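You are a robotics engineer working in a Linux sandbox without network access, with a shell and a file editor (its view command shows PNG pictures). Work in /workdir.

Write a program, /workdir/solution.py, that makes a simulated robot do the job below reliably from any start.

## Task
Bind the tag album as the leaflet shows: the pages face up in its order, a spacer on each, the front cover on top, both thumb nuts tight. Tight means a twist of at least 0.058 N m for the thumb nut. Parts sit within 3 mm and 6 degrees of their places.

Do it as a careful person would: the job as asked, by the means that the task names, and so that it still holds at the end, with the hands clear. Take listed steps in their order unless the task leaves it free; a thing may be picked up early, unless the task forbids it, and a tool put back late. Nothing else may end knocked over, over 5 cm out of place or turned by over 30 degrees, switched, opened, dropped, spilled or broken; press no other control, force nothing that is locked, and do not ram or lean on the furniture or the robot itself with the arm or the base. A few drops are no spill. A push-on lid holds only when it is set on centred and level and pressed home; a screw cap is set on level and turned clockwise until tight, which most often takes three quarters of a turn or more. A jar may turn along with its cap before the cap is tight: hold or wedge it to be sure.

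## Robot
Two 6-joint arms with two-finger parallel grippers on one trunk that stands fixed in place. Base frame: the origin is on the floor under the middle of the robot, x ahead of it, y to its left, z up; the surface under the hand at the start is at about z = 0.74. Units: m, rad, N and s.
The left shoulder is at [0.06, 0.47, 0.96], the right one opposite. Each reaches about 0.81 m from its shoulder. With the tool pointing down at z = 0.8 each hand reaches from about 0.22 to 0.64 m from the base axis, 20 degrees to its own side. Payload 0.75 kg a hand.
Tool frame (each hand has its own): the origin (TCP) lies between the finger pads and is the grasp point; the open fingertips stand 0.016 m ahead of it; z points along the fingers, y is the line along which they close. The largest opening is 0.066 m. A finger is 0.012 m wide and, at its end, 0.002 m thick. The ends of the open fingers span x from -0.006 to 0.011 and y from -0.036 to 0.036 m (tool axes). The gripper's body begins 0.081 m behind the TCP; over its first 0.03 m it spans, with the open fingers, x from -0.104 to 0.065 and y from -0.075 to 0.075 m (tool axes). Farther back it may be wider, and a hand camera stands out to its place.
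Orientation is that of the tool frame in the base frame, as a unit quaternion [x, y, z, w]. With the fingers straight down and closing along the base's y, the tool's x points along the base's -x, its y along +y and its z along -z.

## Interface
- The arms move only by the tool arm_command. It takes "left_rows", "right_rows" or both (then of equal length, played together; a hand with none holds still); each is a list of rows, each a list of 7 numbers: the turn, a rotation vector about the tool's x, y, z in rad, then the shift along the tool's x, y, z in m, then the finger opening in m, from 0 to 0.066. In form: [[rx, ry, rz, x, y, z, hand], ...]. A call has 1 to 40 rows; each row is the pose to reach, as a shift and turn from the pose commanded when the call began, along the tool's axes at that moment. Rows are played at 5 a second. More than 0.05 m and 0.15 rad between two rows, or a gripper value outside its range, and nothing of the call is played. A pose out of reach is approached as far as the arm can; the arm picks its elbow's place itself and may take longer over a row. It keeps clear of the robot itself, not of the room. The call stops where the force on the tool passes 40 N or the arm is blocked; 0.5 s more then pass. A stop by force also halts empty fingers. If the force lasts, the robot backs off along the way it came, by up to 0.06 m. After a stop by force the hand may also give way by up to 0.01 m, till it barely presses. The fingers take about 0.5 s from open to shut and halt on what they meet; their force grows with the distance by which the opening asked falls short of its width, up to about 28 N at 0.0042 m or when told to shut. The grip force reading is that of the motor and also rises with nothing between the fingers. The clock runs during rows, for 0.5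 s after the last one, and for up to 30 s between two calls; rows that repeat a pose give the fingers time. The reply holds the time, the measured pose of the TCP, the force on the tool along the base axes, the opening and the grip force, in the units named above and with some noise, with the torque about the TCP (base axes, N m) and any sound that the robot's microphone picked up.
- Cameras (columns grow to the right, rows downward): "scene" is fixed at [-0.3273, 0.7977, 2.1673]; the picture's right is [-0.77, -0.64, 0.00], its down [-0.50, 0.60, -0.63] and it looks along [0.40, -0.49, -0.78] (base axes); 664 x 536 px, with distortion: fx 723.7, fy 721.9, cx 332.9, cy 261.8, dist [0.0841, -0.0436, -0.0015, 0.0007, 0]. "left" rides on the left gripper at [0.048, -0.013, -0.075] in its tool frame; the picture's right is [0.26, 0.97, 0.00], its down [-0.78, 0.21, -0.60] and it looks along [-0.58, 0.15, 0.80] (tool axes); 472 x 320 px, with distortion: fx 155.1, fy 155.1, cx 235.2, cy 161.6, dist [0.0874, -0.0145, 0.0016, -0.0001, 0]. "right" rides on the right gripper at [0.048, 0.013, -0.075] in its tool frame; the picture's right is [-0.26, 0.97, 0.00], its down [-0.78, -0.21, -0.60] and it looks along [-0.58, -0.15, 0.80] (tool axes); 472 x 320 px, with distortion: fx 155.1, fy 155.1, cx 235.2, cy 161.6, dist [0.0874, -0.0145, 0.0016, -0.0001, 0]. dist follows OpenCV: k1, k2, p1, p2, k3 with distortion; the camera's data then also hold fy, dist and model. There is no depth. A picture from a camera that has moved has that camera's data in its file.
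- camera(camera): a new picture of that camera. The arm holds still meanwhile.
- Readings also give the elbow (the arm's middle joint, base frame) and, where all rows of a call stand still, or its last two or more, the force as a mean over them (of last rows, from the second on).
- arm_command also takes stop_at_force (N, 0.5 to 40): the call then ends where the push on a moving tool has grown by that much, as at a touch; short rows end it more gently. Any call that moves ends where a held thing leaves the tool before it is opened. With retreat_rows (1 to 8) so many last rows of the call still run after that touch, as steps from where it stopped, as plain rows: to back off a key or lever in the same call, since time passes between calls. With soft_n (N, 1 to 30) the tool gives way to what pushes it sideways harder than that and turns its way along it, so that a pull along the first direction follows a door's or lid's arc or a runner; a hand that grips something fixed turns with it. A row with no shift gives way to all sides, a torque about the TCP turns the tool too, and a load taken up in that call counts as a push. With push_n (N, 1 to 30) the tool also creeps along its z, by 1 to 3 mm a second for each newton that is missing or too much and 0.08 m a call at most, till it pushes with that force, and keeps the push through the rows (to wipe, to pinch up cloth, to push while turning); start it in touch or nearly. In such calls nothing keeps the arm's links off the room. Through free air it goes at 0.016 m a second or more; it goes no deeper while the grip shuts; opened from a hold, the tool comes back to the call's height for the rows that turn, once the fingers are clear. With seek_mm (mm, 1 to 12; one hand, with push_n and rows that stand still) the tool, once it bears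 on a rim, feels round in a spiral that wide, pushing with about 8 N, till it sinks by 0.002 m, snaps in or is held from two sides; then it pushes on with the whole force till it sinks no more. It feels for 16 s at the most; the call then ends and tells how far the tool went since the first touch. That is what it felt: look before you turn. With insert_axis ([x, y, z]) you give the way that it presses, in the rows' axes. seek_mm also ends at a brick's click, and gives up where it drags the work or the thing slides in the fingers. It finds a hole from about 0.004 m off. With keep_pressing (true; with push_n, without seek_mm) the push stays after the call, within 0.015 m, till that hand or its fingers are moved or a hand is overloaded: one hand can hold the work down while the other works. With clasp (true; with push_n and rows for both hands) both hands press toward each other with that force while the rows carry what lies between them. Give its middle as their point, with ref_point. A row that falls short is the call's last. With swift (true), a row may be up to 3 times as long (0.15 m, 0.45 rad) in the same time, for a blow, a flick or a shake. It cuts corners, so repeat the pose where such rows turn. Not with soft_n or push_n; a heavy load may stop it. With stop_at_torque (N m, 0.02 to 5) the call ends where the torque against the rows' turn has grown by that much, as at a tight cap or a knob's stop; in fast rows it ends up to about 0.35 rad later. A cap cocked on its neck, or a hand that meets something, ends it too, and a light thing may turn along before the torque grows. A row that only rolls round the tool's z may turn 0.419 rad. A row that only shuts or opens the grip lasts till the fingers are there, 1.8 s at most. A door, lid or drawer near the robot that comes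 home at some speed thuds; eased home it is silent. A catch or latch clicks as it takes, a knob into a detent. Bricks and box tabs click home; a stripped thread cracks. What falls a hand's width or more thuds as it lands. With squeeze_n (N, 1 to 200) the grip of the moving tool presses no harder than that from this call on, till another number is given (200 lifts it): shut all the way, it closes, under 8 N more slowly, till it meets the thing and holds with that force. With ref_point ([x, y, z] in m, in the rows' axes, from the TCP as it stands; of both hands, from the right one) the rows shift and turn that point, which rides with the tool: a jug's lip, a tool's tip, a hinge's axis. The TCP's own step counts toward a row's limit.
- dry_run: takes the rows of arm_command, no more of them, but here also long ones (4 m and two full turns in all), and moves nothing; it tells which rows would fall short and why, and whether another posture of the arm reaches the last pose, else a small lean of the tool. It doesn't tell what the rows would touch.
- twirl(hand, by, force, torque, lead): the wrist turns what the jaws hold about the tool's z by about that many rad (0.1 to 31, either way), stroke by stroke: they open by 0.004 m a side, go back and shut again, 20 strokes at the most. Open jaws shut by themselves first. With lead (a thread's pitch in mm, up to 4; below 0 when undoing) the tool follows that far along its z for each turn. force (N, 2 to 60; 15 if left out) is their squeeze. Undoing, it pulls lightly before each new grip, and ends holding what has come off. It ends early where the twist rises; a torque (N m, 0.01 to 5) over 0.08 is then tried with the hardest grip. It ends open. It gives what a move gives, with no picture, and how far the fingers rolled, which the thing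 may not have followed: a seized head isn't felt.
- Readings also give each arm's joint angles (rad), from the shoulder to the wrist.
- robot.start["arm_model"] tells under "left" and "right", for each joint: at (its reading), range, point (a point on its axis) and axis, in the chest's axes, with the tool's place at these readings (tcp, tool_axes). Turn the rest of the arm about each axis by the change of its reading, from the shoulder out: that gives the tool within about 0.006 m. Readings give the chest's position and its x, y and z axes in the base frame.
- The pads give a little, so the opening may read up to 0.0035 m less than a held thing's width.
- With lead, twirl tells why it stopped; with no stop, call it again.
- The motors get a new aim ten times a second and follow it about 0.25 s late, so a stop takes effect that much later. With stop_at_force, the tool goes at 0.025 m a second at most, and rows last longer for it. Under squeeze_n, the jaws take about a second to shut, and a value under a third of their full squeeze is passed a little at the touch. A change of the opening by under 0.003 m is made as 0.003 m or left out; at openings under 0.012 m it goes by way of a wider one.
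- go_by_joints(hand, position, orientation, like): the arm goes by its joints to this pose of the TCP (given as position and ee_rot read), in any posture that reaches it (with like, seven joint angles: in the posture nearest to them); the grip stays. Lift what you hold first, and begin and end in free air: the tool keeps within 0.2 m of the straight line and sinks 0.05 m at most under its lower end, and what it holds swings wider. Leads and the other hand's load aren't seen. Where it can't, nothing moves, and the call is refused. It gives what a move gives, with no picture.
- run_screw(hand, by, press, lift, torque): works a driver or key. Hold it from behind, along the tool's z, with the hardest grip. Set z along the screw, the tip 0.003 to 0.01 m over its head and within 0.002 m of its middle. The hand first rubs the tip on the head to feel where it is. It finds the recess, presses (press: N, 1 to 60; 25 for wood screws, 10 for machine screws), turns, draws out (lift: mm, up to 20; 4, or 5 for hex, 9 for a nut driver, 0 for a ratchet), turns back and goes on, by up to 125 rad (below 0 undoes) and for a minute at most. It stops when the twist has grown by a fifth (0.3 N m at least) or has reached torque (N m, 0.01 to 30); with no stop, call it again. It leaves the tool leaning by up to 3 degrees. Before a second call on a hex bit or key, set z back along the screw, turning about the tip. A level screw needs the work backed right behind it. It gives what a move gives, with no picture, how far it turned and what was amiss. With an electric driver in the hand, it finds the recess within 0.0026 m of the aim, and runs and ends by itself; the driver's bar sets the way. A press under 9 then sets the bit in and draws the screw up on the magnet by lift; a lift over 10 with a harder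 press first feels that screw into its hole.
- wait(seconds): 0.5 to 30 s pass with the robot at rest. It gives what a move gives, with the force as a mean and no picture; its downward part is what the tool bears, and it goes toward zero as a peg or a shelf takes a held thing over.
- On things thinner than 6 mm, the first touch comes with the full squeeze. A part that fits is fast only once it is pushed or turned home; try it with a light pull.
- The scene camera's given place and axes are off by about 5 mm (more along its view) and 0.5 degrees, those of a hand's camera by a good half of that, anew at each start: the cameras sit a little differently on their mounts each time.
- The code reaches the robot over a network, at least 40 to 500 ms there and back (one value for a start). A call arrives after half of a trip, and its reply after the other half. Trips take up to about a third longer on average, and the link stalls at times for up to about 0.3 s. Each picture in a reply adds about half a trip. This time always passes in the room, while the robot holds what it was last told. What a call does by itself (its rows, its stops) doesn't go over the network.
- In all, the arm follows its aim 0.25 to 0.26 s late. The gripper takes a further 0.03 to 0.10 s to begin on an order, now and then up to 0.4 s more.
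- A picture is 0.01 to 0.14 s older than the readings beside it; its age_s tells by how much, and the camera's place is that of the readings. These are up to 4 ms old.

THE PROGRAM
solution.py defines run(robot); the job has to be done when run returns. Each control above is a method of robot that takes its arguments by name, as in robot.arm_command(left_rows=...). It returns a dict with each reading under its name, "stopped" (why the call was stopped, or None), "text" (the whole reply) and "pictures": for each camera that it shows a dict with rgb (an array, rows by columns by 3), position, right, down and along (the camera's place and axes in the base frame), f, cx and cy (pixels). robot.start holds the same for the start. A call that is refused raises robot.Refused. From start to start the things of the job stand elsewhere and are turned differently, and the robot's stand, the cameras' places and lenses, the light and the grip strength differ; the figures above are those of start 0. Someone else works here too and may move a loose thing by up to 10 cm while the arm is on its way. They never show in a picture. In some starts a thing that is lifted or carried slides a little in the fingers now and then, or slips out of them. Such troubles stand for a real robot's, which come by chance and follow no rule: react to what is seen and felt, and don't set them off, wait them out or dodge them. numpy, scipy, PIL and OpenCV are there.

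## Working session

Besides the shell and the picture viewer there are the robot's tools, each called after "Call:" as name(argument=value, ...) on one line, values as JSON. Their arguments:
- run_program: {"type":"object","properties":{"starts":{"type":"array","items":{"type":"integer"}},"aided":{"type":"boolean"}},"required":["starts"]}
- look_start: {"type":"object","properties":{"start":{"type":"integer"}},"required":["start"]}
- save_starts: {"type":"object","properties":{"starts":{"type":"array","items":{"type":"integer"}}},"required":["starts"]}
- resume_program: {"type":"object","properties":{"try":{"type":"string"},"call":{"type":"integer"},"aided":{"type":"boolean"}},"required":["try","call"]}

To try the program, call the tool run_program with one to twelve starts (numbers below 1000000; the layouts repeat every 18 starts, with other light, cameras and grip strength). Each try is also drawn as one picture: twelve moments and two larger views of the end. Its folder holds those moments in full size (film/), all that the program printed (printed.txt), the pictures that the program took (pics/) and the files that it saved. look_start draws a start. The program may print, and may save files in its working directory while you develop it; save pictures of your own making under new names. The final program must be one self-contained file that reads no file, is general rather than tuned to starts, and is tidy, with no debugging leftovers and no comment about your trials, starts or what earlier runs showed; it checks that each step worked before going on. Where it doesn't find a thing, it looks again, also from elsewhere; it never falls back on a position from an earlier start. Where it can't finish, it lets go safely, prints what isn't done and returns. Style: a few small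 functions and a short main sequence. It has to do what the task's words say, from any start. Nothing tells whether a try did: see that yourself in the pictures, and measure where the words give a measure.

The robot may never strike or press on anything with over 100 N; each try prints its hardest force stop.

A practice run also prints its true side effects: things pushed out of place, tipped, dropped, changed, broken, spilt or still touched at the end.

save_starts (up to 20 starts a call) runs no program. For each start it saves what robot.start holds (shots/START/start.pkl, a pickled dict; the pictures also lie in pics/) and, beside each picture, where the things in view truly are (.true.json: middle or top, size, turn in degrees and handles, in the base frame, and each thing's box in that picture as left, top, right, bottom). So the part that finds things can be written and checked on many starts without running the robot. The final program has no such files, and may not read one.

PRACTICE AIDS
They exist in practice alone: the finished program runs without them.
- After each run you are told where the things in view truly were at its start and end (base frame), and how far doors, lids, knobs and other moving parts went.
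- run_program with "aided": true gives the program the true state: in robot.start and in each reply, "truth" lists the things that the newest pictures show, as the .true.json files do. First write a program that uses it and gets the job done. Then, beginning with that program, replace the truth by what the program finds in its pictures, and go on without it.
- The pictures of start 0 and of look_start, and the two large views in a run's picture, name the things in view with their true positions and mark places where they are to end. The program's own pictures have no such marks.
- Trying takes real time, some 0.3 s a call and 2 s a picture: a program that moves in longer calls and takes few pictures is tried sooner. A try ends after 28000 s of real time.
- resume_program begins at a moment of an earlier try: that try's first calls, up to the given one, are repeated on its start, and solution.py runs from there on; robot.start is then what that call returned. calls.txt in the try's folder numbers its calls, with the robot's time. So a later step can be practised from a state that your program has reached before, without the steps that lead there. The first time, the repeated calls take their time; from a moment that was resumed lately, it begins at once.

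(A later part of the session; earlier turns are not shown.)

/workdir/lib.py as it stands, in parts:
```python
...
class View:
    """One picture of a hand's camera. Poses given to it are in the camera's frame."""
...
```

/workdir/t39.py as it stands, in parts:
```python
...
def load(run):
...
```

View /workdir/runs/058_start604/film.png

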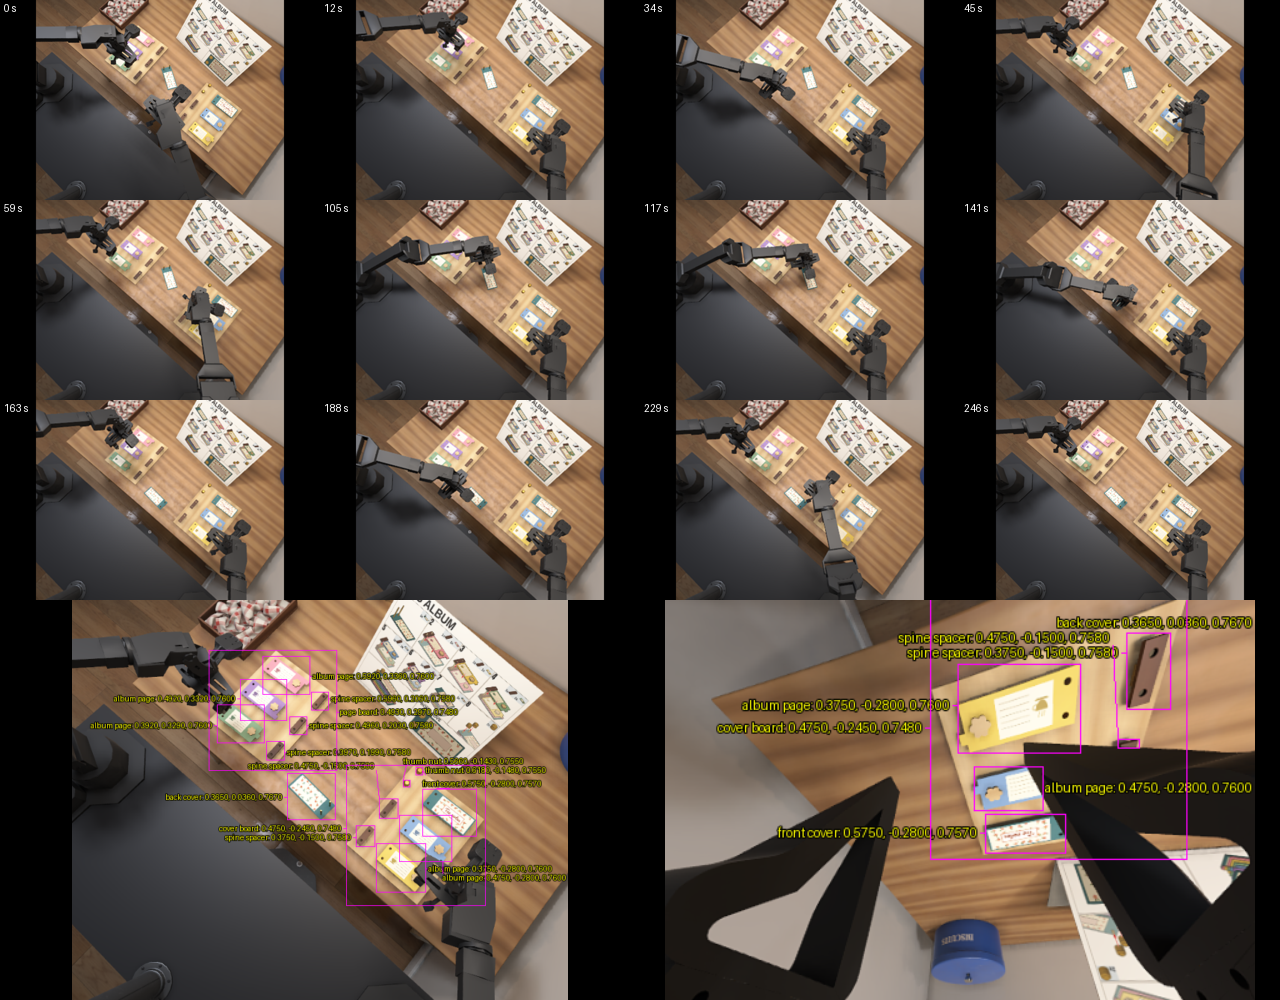

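View /workdir/runs/058_start606/film.png

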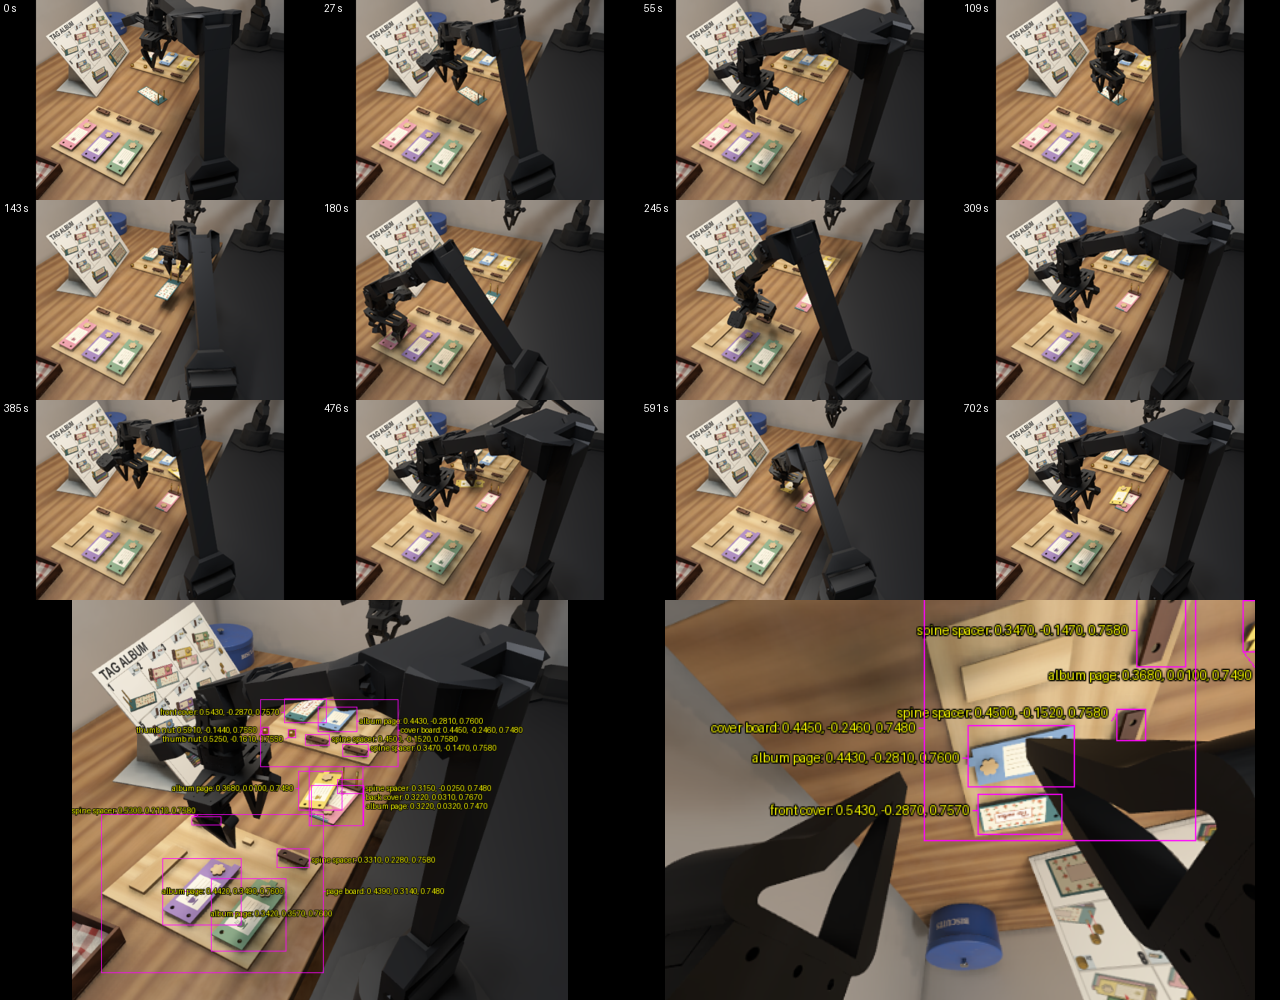

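```bash
cd /workdir; ls runs/058_start604 runs/058_start604/pics | head -100; cat main_dev.py; cat mk.sh; cat mont.py; cat dbg.py | head -60; head -5 runs/058_start604/calls.txt
```

```text
runs/058_start604:
calls.txt
film
film.png
pics
printed.txt
solution.py

runs/058_start604/pics:
000_left.json
000_left.png
000_right.json
000_right.png
000_scene.json
000_scene.png
005_left.json
005_left.png
008_left.json
008_left.png
010_left.json
010_left.png
013_left.json
013_left.png
016_left.json
016_left.png
018_left.json
018_left.png
021_left.json
021_left.png
025_right.json
025_right.png
028_right.json
028_right.png
030_right.json
030_right.png
033_right.json
033_right.png
036_right.json
036_right.png
038_right.json
038_right.png
041_right.json
041_right.png
046_left.json
046_left.png
048_left.json
048_left.png
051_left.json
051_left.png
053_left.json
053_left.png
060_left.json
060_left.png
064_left.json
064_left.png
068_left.json
068_left.png
075_left.json
075_left.png
078_left.json
078_left.png
080_left.json
080_left.png
083_left.json
083_left.png
085_left.json
085_left.png
088_left.json
088_left.png
090_left.json
090_left.png
093_left.json
093_left.png
096_right.json
096_right.png
099_right.json
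099_right.png
101_right.json
101_right.png
104_right.json
104_right.png
106_right.json
106_right.png
109_right.json
109_right.png
111_right.json
111_right.png
import sys
sys.path.insert(0,'/workdir')
from dev import *
from lib import *
def run(robot):
    robot=Logged(robot); W=None; t0=time.process_time()
    try:
        W=World(robot,parts()); survey(W); snap(W,'survey')
        lay_out(W,LEANS[:1]); snap(W,'laid'); tr(robot)
        T=W.things
        for i,t in enumerate(T[1:12]):
            add_layer(W,t); snap(W,i); tr(robot)
        for i in (12,13):
            fasten(W,T[i]); snap(W,i); tr(robot)
        even_up(W); tr(robot)
        print('DONE')
    except Exception: note(traceback.format_exc()); print(traceback.format_exc()[-150:])
    try: withdraw(W)
    except Exception: print(traceback.format_exc()[-150:])
    print('cpu',round(time.process_time()-t0)); robot.save()
cat src/[a-m]_*.py > lib.py
import sys
from PIL import Image, ImageDraw
def mont(files,out,cols=2,scale=2,crop=None):
    ims=[Image.open(f).convert('RGB') for f in files]
    if crop: ims=[i.crop(crop) for i in ims]
    w,h=ims[0].size; w=int(w*scale); h=int(h*scale)
    rows=(len(ims)+cols-1)//cols
    W=Image.new('RGB',(w*cols,h*rows))
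    for i,(im,f) in enumerate(zip(ims,files)):
        im=im.resize((w,h),Image.BICUBIC); ImageDraw.Draw(im).text((3,3),f.split('/')[-1],fill=(255,0,255))
        W.paste(im,((i%cols)*w,(i//cols)*h))
    W.save(out)
if __name__=='__main__':
    crop=None; a=sys.argv[1:]
    if a[0].startswith('crop='): crop=tuple(int(x) for x in a[0][5:].split(',')); a=a[1:]
    mont(a[2:],'v/a.png',int(a[0]),float(a[1]),crop)
import cv2,numpy as np
def draw(view,scale=4,box=None,gamma=0.75,last=None):
    im=cv2.resize((255*(view.rgb/255)**gamma).astype(np.uint8),None,fx=scale,fy=scale,interpolation=cv2.INTER_CUBIC)
    for l in (last or [view.last]):
        m,p,good=l[:3]
        for a,b,g in zip(m,p,good):
            cv2.circle(im,tuple(((b+.5)*scale*8).astype(int)),8,(0,0,255) if g else (255,0,0),-1,cv2.LINE_AA,3)
    if box is None:
        c=np.concatenate([l[1] for l in (last or [view.last])]); c=(c.min(0)+c.max(0))/2; box=(c[0],c[1],150,120)
    x,y,w,h=box; return cv2.getRectSubPix(im,(int(w*scale),int(h*scale)),(x*scale,y*scale))
def sheet(ims,cols,out='v/a.png'):
    ims=list(ims)
    while len(ims)%cols: ims.append(ims[0]*0)
    cv2.imwrite(out,np.vstack([np.hstack(ims[i:i+cols]) for i in range(0,len(ims),cols)])[...,::-1])
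1 2.8 s arm_command
2 6.3 s arm_command
3 8.8 s arm_command
4 8.9 s camera
5 11.9 s arm_command
```

```bash
cd /workdir && R=runs/058_start604/pics; python3 mont.py 3 1.2 $R/005_left.png $R/008_left.png $R/010_left.png $R/013_left.png $R/016_left.png $R/075_left.png; cat $R/008_left.json; cat dev.py; cat ds.py | head -40
```

```text
{"position": [0.4224, 0.2663, 0.9732], "right": [-0.2503, 0.9681, 0.0017], "down": [0.777, 0.1998, 0.597], "along": [0.5776, 0.1508, -0.8022], "f": 155.1, "cx": 235.2, "cy": 161.6, "fy": 155.1, "dist": [0.0874, -0.0145, 0.0016, -0.0001, 0], "model": "radial", "age_s": 0.124}import pickle, numpy as np, traceback, time
import lib
class Logged:
    """Development proxy: records every call and reply."""
    def __init__(s,robot):
        s._r=robot; s.start=robot.start; s.Refused=robot.Refused; s.log=[('start',{},s._clean(robot.start))]; s.n=0
    def _clean(s,r):
        return {k:(v if k!='pictures' else {a:dict(b) for a,b in v.items()}) for k,v in r.items()}
    def __getattr__(s,n):
        if n.startswith('__'): raise AttributeError(n)
        f=getattr(s._r,n)
        def g(**k):
            r=f(**k); c=s._clean(r); s.n+=1
            if r.get('stopped'): lib.note('STOPPED',len(s.log),r['stopped'])
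            s.log.append((n,k,c)); return r
        return g
    def save(s):
        pickle.dump(s.log,open('log.pkl','wb')); pickle.dump(lib.FITS,open('fits.pkl','wb'))
        open('trace.txt','w').write('\n'.join(lib.TRACE)+'\n')
def snap(W,name):
    d=dict(spread=W.spread,boards=W.boards,bare=W.bare,edge=W.edge,leaflet=W.leaflet,stack=[W.things.index(t) for t in W.stack],start=W.robot.log[0][2],
      things=[(t.pose,W.things.index(t.base),t.height) for t in W.things],
      arms=[{k:v for k,v in a.__dict__.items() if k not in('robot','taken')} for a in W.arms])
    pickle.dump(d,open(f'snap_{name}.pkl','wb')); lib.note('SNAP',name,'log',len(W.robot.log)-1,'clock',W.robot.log[-1][2].get('clock'))
def restore(robot,path):
    d=pickle.load(open(path,'rb')); robot.start=d['start']; robot.log[0]=('start',{},d['start'])
    W=lib.World(robot,lib.parts()); W.spread,W.boards,W.edge=d['spread'],d['boards'],d['edge']
    W.bare=sorted(d.get('bare',W.bare)); W.leaflet=d.get('leaflet',0.7)
    W.stack=[W.things[i] for i in d['stack']]
    for t,(p,b,h) in zip(W.things,d['things']): t.pose,t.base,t.height=p,W.things[b],h
    for i,t in enumerate(W.stack[1:],1): t.below=[l for l in W.stack[:i] if l.shape is not lib.SPACER][-1]
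    for a,x in zip(W.arms,d['arms']): a.__dict__.update(x)
    return W
def tr(robot,names=('back cover',)):
    T=robot.log[-1][2].get('truth') or []
    lib.note('   TRUTH',[(t['name'][-6:],t['centre'],t['yaw'],t['tilt']) for t in T if abs(t['centre'][1])<0.13 and 'board' not in t['name']])
import pickle,numpy as np
def load(run):
    L=pickle.load(open(run+'/log.pkl','rb')); out=[]; last=L[0][2]; truth=last.get('truth')
    for i,(n,k,r) in enumerate(L):
        if 'left_position' in r: last=r
        if n=='camera':
            c=k['camera']; out.append(dict(i=i,cam=c,pic=r['pictures'][c],read=last,truth=r.get('truth')))
    return L,out
```

View /workdir/v/a.png

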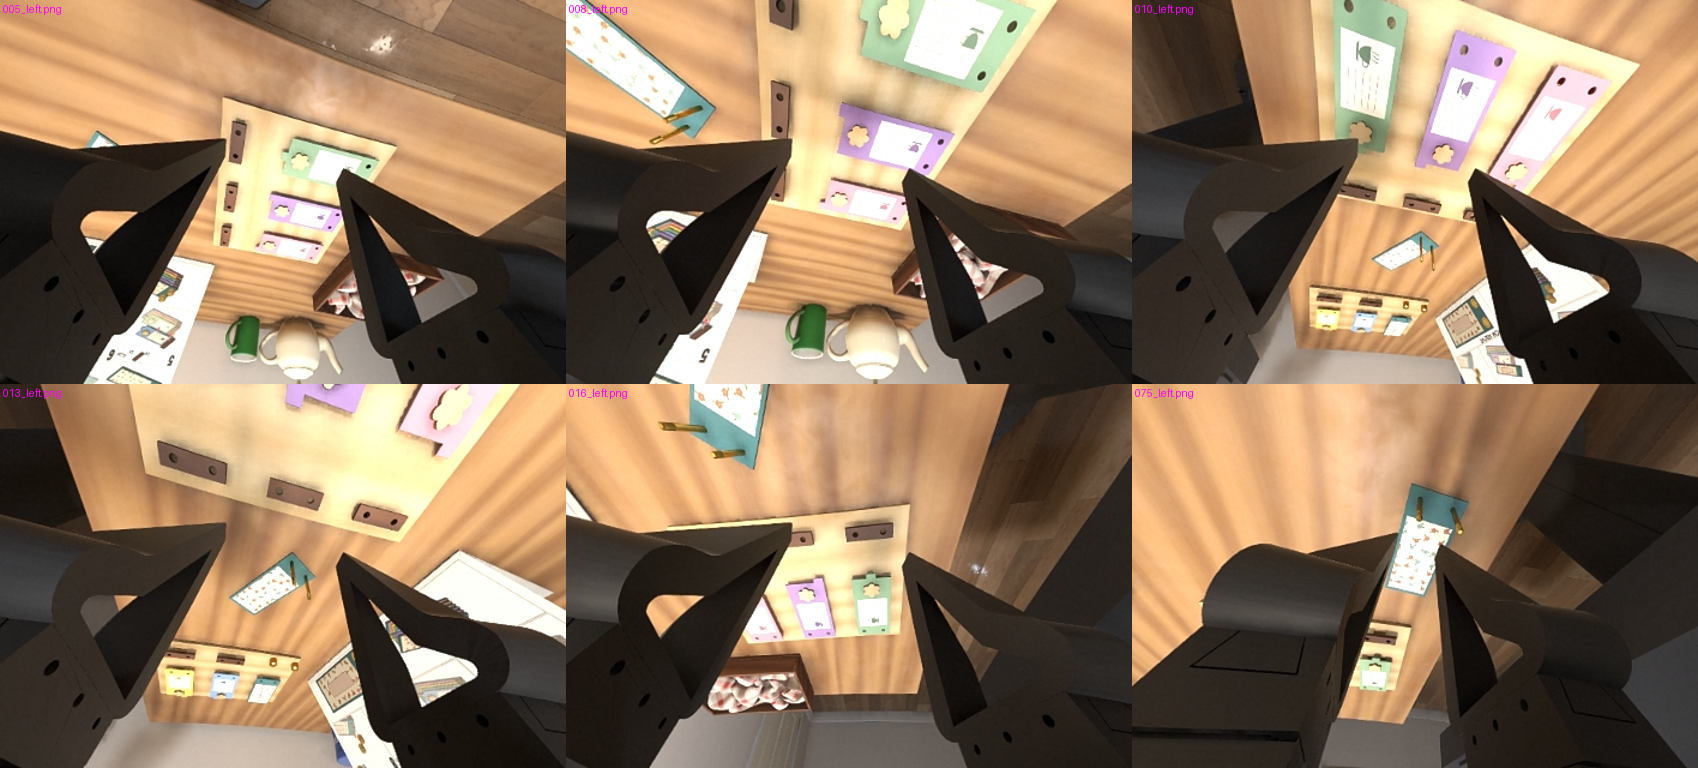

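```bash
cd /workdir && python3 - <<'E'
import cv2,numpy as np,lib
for f,pts in (('010',[(375,66),(360,80),(338,118),(280,40),(250,110),(200,15),(300,25),(420,120),(362,105)]),('008',[(228,165),(250,178),(245,110),(310,120),(230,60)]),('013',[(345,40),(385,10),(360,50)])):
    im=cv2.imread(f'runs/058_start604/pics/{f}_left.png')[...,::-1]
    v=lib.View(dict(rgb=im))
    for x,y in pts:
        best=max(lib.COLOURS,key=lambda c:v.maps[c][y,x])
        print(f,(x,y),im[y,x],best,round(float(v.maps[best][y,x]),2),'pink',round(float(v.maps['pink'][y,x]),2))
E
ls runs/058_start606/pics | grep png | tail -60 | tr '\n' ' '; tail -130 runs/058_start606/calls.txt | awk '{printf "%s:%s:%s ",$1,$2,substr($4,1,3)}'
```

```text
010 (375, 66) [255 227 238] white 0.65 pink 0.15
010 (360, 80) [255 227 238] white 0.63 pink 0.15
010 (338, 118) [253 253 253] white 0.87 pink 0.0
010 (280, 40) [163 133 171] purple 0.98 pink 0.02
010 (250, 110) [255 241 255] white 0.72 pink 0.04
010 (200, 15) [154 190 155] green 0.88 pink 0.0
010 (300, 25) [255 249 198] white 0.46 pink 0.0
010 (420, 120) [241 181 122] table 0.77 pink 0.0
010 (362, 105) [255 255 255] white 0.87 pink 0.0
008 (228, 165) [255 255 212] white 0.67 pink 0.0
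008 (250, 178) [255 255 255] white 0.9 pink 0.0
008 (245, 110) [253 209 150] board 0.55 pink 0.0
008 (310, 120) [184 147 191] purple 0.97 pink 0.03
008 (230, 60) [255 234 182] board 0.65 pink 0.0
013 (345, 40) [255 237 243] white 0.84 pink 0.05
013 (385, 10) [255 255 219] white 0.74 pink 0.0
013 (360, 50) [220 179 134] board 0.37 pink 0.0
138_left.png 144_left.png 148_left.png 151_left.png 160_left.png 163_left.png 167_left.png 174_left.png 179_right.png 181_right.png 183_right.png 189_right.png 193_right.png 196_right.png 203_left.png 205_left.png 208_left.png 210_left.png 212_left.png 215_left.png 217_left.png 219_left.png 223_right.png 225_right.png 227_right.png 229_right.png 236_right.png 239_right.png 242_right.png 254_right.png 256_right.png 259_right.png 265_right.png 268_right.png 271_right.png 277_left.png 279_left.png 281_left.png 283_left.png 286_left.png 288_left.png 290_left.png 292_left.png 294_left.png 302_left.png 306_left.png 308_left.png 326_right.png 328_right.png 330_right.png 340_right.png 343_right.png 346_right.png 351_left.png 354_left.png 356_left.png 358_left.png 360_left.png 362_left.png 364_left.png 196:423.0:arm 197:424.6:arm 198:426.1:arm 199:427.6:arm 200:429.2:arm 201:429.4:cam 202:431.9:arm 203:434.8:arm 204:435.0:cam 205:442.8:arm 206:444.7:arm 207:445.0:cam 208:448.1:arm 209:449.7:arm 210:451.2:arm 211:452.7:arm 212:454.3:arm 213:456.7:arm 214:459.8:arm 215:462.0:arm 216:468.8:arm 217:469.8:arm 218:470.0:cam 219:472.8:arm 220:473.0:cam 221:475.7:arm 222:475.9:cam 223:478.1:arm 224:479.7:arm 225:481.2:arm 226:482.7:arm 227:484.2:arm 228:484.4:cam 229:487.0:arm 230:489.9:arm 231:490.2:cam 232:494.1:arm 233:497.0:arm 234:497.2:cam 235:499.4:arm 236:502.6:arm 237:508.4:arm 238:512.2:arm 239:512.4:cam 240:516.8:arm 241:517.0:cam 242:522.0:arm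 243:522.2:cam 244:528.2:arm 245:528.4:cam 246:533.3:arm 247:533.6:cam 248:540.2:arm 249:540.5:cam 250:543.3:arm 251:543.5:cam 252:547.0:arm 253:547.2:cam 254:549.8:arm 255:550.0:cam 256:552.2:arm 257:553.7:arm 258:555.2:arm 259:556.8:arm 260:558.3:arm 261:559.8:arm 262:561.4:arm 263:561.6:cam 264:563.8:arm 265:566.7:arm 266:566.9:cam 267:570.5:arm 268:570.7:cam 269:574.0:arm 270:575.6:arm 271:577.2:arm 272:578.7:arm 273:580.2:arm 274:581.8:arm 275:583.3:arm 276:584.8:arm 277:586.4:arm 278:587.9:arm 279:589.4:arm 280:591.2:arm 281:594.5:arm 282:597.1:arm 283:603.5:arm 284:608.1:arm 285:608.4:cam 286:611.1:arm 287:611.3:cam 288:614.0:arm 289:614.2:cam 290:616.6:arm 291:618.1:arm 292:619.6:arm 293:621.2:arm 294:622.7:arm 295:624.2:arm 296:625.9:arm 297:627.5:arm 298:627.7:cam 299:630.3:arm 300:633.3:arm 301:633.5:cam 302:637.2:arm 303:639.4:arm 304:639.6:cam 305:642.3:arm 306:645.4:arm 307:651.2:arm 308:655.0:arm 309:655.2:cam 310:660.0:arm 311:660.2:cam 312:665.1:arm 313:665.3:cam 314:671.3:arm 315:671.5:cam 316:676.4:arm 317:676.6:cam 318:684.7:arm 319:684.9:cam 320:690.5:arm 321:690.7:cam 322:694.5:arm 323:698.3:arm 324:699.8:arm 325:701.6:arm 
```

Call:
save_starts(starts=[604,606])

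```text
shots/604: start.pkl, pics/000_scene.true.json, pics/000_right.true.json, pics/000_left.true.json
shots/606: start.pkl, pics/000_scene.true.json, pics/000_right.true.json, pics/000_left.true.json
```

```bash
cd /workdir && R=runs/058_start606/pics; python3 mont.py 5 0.75 $(for n in 227_right 229_right 236_right 239_right 242_right 254_right 256_right 259_right 265_right 268_right 271_right 277_left 286_left 288_left 290_left 292_left 294_left 302_left 306_left 308_left 326_right 328_right 330_right 340_right 343_right 346_right 351_left 354_left 362_left 364_left; do echo $R/$n.png; done)
```

```text
(no output)
```

View /workdir/v/a.png

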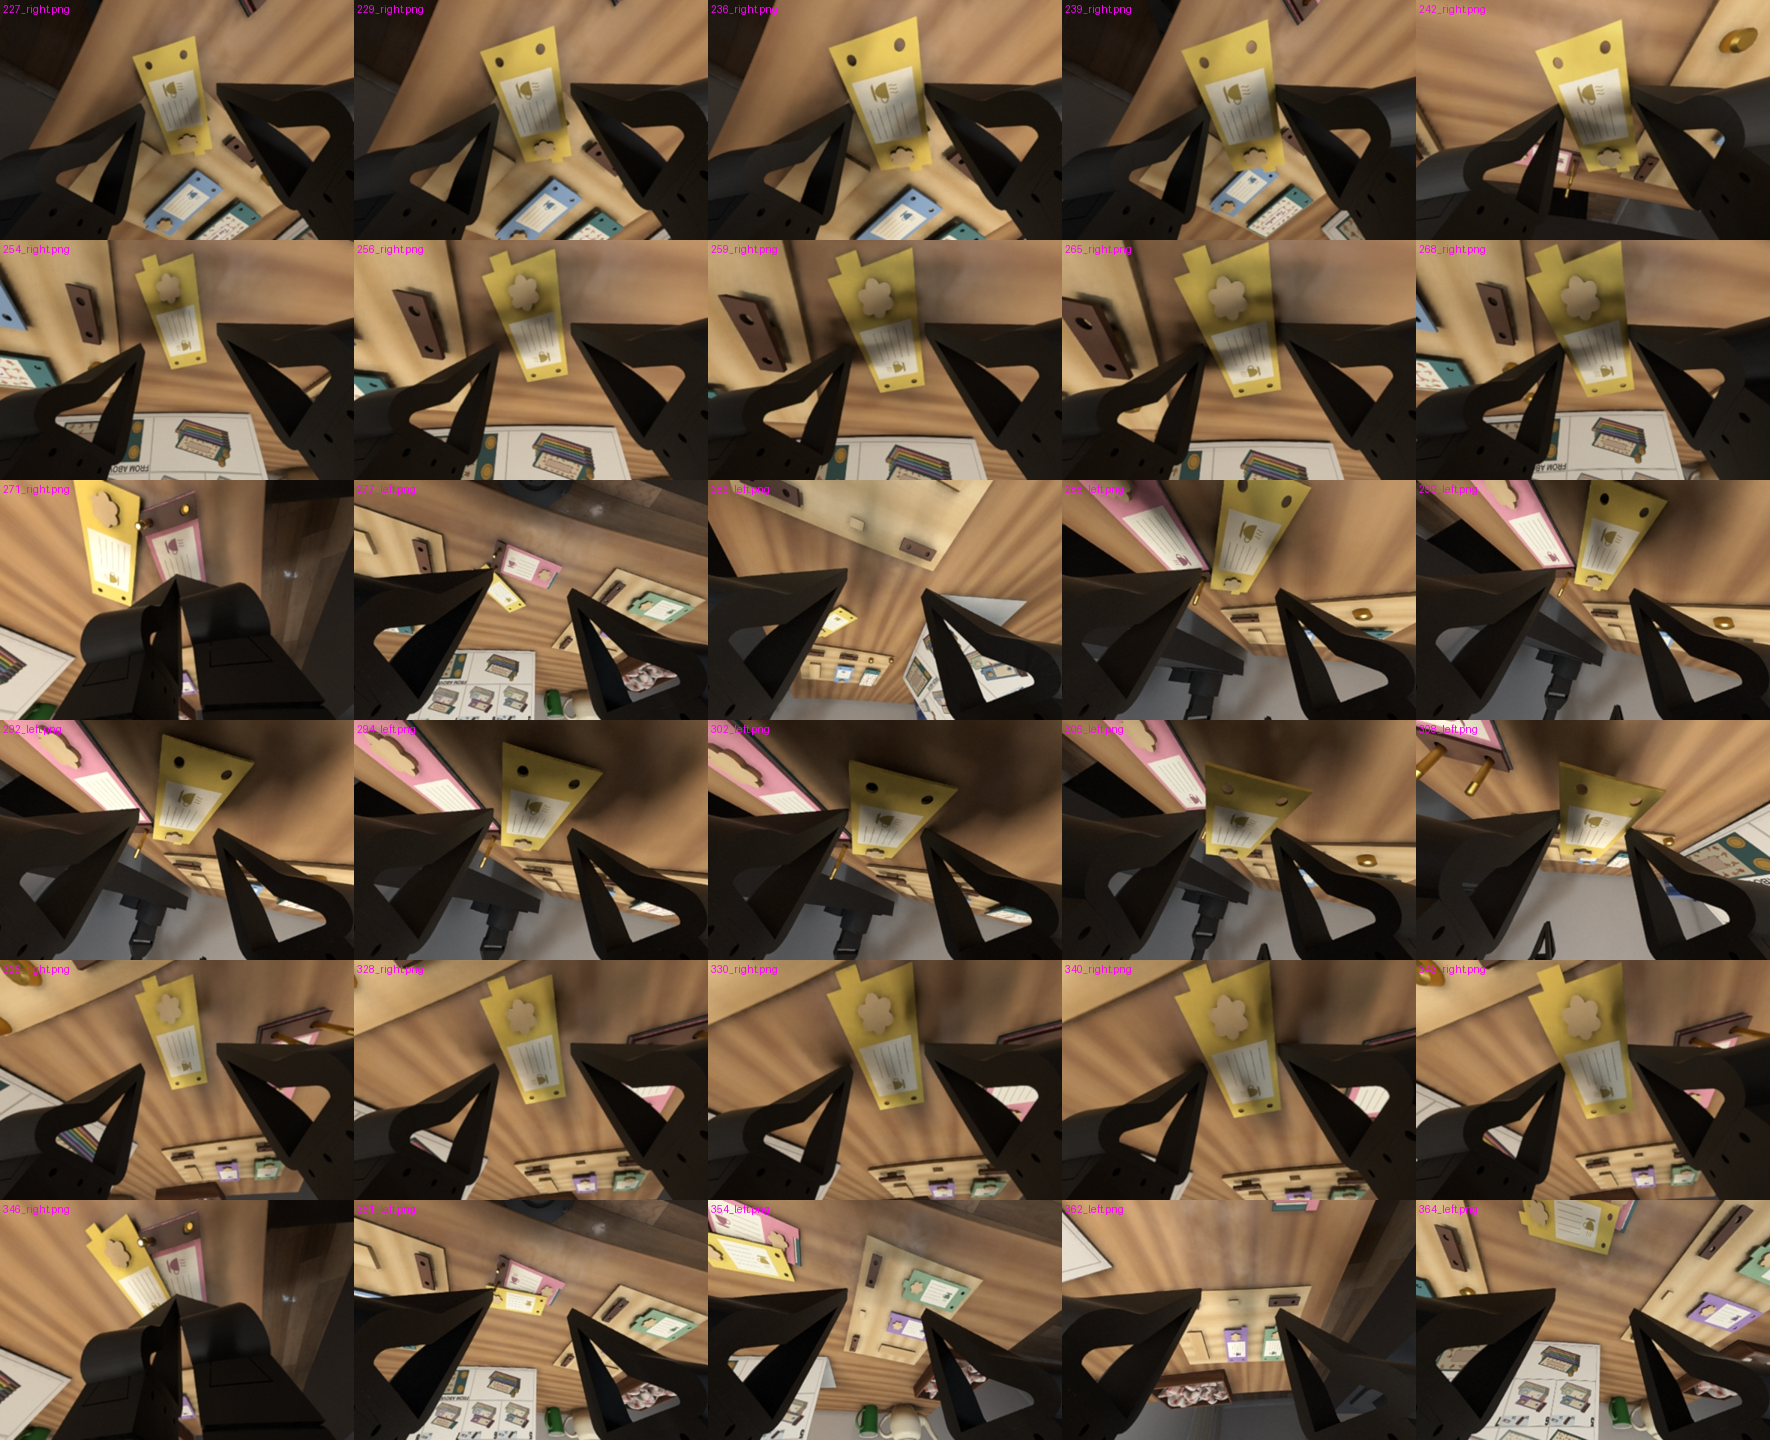

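```bash
cd /workdir && R=runs/058_start606/pics; python3 mont.py 5 0.75 $(for n in 174_left 179_right 183_right 189_right 193_right 196_right 203_left 205_left 208_left 210_left 212_left 215_left 217_left 219_left 223_right  ; do echo $R/$n.png; done); python3 - <<'E'
import json
for n in '189_right 193_right 196_right 265_right 268_right 271_right 340_right 343_right 346_right'.split():
    d=json.load(open(f'/workdir/runs/058_start606/pics/{n}.json')); print(n,d['position'],d['along'])
E
```

```text
189_right [0.3626, -0.1978, 0.8423] [-0.2178, -0.5913, -0.7765]
193_right [0.3644, -0.1983, 0.898] [-0.2159, -0.5878, -0.7796]
196_right [0.3026, -0.0268, 0.8866] [0.236, 0.5197, -0.8211]
265_right [0.3956, -0.0618, 0.8326] [0.5806, 0.0562, -0.8123]
268_right [0.3957, -0.0631, 0.885] [0.5867, 0.0779, -0.8061]
271_right [0.303, -0.0258, 0.8919] [0.2355, 0.5225, -0.8195]
340_right [0.4156, -0.1047, 0.8335] [0.2239, 0.5243, -0.8216]
343_right [0.4142, -0.1054, 0.8786] [0.208, 0.5151, -0.8315]
346_right [0.3061, -0.0231, 0.8921] [0.2221, 0.5093, -0.8314]
```

View /workdir/v/a.png

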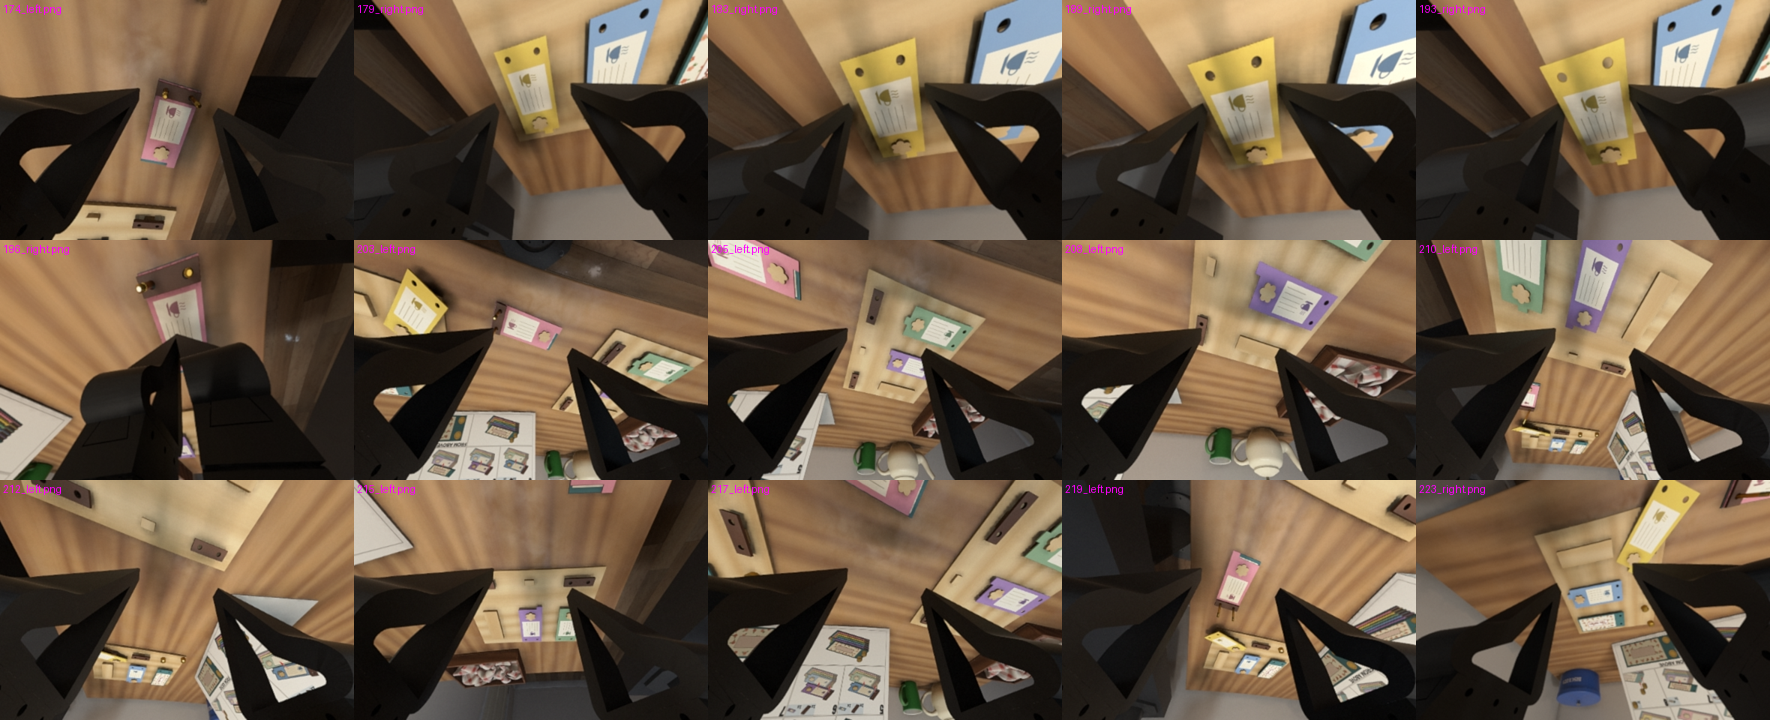

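```bash
cd /workdir && cat runs/058_start600/printed.txt runs/058_start608/printed.txt; grep -v -E "(arm_command|camera)$" runs/058_start600/calls.txt runs/058_start608/calls.txt | head; python3 - <<'E'
import json,glob,os
for s in (600,608):
    print(s)
    fs=sorted(glob.glob(f'/workdir/runs/058_start{s}/pics/*.json'),key=lambda f:int(os.path.basename(f).split('_')[0]))
    print(len(fs))
    print(' '.join(f"{os.path.basename(f)[:-5].replace('_left','L').replace('_right','R')}:{json.load(open(f))['position'][0]*100:.0f},{json.load(open(f))['position'][1]*100:.0f},{json.load(open(f))['position'][2]*100:.0f}" for f in fs[17:110]))
E
```

```text
600
203
047R:50,-1,92 049R:50,-1,89 051R:51,-1,88 057R:50,-1,87 061R:50,-1,92 065R:35,-5,94 078R:35,-4,92 083L:58,32,91 085L:58,32,88 088L:58,32,86 096L:58,32,85 099L:58,32,90 104L:37,-5,89 106L:38,-5,89 117L:38,-6,88 121L:38,-6,87 125L:38,-6,86 132L:38,-7,90 137R:47,-27,92 139R:47,-26,89 141R:47,-26,87 148R:47,-26,86 151R:47,-26,91 156R:38,-5,90 166R:38,-3,88 169R:38,-3,88 174R:38,-3,87 181R:38,-3,90 184R:39,-30,90 186R:39,-30,87 189R:39,-30,85 195R:39,-30,84 198R:39,-30,90 203R:36,-6,89 213R:36,-8,88 217R:36,-8,87 222R:36,-8,86 229R:36,-7,90 233L:42,10,91 236L:42,10,89 238L:42,10,87 243L:42,10,86 246L:42,10,91 249L:37,-6,90 259L:38,-8,89 262L:38,-8,88 268L:38,-8,87 275L:38,-8,92 279L:38,32,91 281L:38,32,87 284L:38,32,85 290L:38,32,84 293L:38,32,90 297L:38,-6,89 306L:38,-8,87 308L:38,-8,87 311L:38,-8,86 315L:38,-8,87 320L:38,-8,86 326L:38,-8,91 329L:52,10,92 331L:52,11,89 333L:52,11,87 340L:52,10,85 343L:52,10,91 346L:38,-6,90 363L:38,-8,89 367L:37,-8,88 372L:38,-8,87 378L:38,-8,92 382R:49,-30,90 384R:49,-30,87 386R:49,-30,86 392R:49,-30,84 395R:49,-30,90 400R:36,-5,89 408R:36,-8,88 413R:36,-8,87 417R:36,-8,86 423R:36,-7,92 425R:37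,-27,92 427R:37,-27,89 429R:37,-27,87 435R:37,-27,86 438R:37,-27,92 441R:38,-5,90 451R:38,-3,88 453R:38,-3,88 458R:38,-3,87 463R:38,-3,92 468L:48,33,90 470L:48,33,87 472L:48,33,86
608
227
048L:51,7,92 050L:51,7,89 053L:50,7,88 062L:50,7,86 066L:50,7,92 070L:30,3,92 081L:30,2,93 084L:28,24,100 086L:42,27,98 089L:44,38,97 091L:51,42,90 093L:51,42,87 096L:51,42,86 102L:51,42,84 106L:51,42,89 111L:33,-2,89 121L:33,-4,88 124L:33,-4,87 130L:33,-4,86 137L:32,-4,90 140L:36,19,92 142L:36,19,89 145L:36,19,87 151L:36,19,86 155L:35,19,91 158L:33,-2,90 170L:33,-4,89 172L:32,-4,88 178L:33,-4,88 184L:33,-4,91 189R:35,-21,91 191R:35,-20,88 193R:35,-21,86 200R:35,-21,84 203R:35,-21,90 207R:30,-3,88 213L:23,2,98 216L:28,23,100 218L:42,27,98 220L:44,38,97 222L:46,25,96 225L:42,11,98 227L:36,5,98 229L:30,16,98 232R:28,-24,100 235R:33,-17,90 237R:33,-17,87 239R:33,-17,86 245R:33,-17,84 248R:33,-17,90 252R:30,-3,89 261R:30,-4,88 264R:30,-4,87 271R:30,-4,86 277R:30,-4,90 282L:46,20,92 284L:45,20,89 286L:46,20,87 292L:45,20,86 295L:45,20,91 299L:33,-2,90 310L:33,-4,89 314L:33,-4,88 320L:33,-4,88 326L:32,-4,92 330L:31,41,90 332L:31,41,87 335L:31,41,86 341L:31,41,84 344L:31,41,89 349L:24,32,99 352L:32,41,91 354L:32,41,87 356L:32,41,86 362L:32,41,84 365L:32,41,90 369L:33,-2,89 379L:32,-4,88 382L:33,-4,87 386L:32,-4,86 392L:33,-4,91 397R:42,-16,91 399R:42,-16,88 401R:42,-16,87 407R:42,-16,86 410R:42,-16,91 414R:32,-2,90 426R:32,-0,88 429R:32,-0,88 434R:32,0,87 439R:32,-0,92 442R:45,-20,91 444R:45,-19,87
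```

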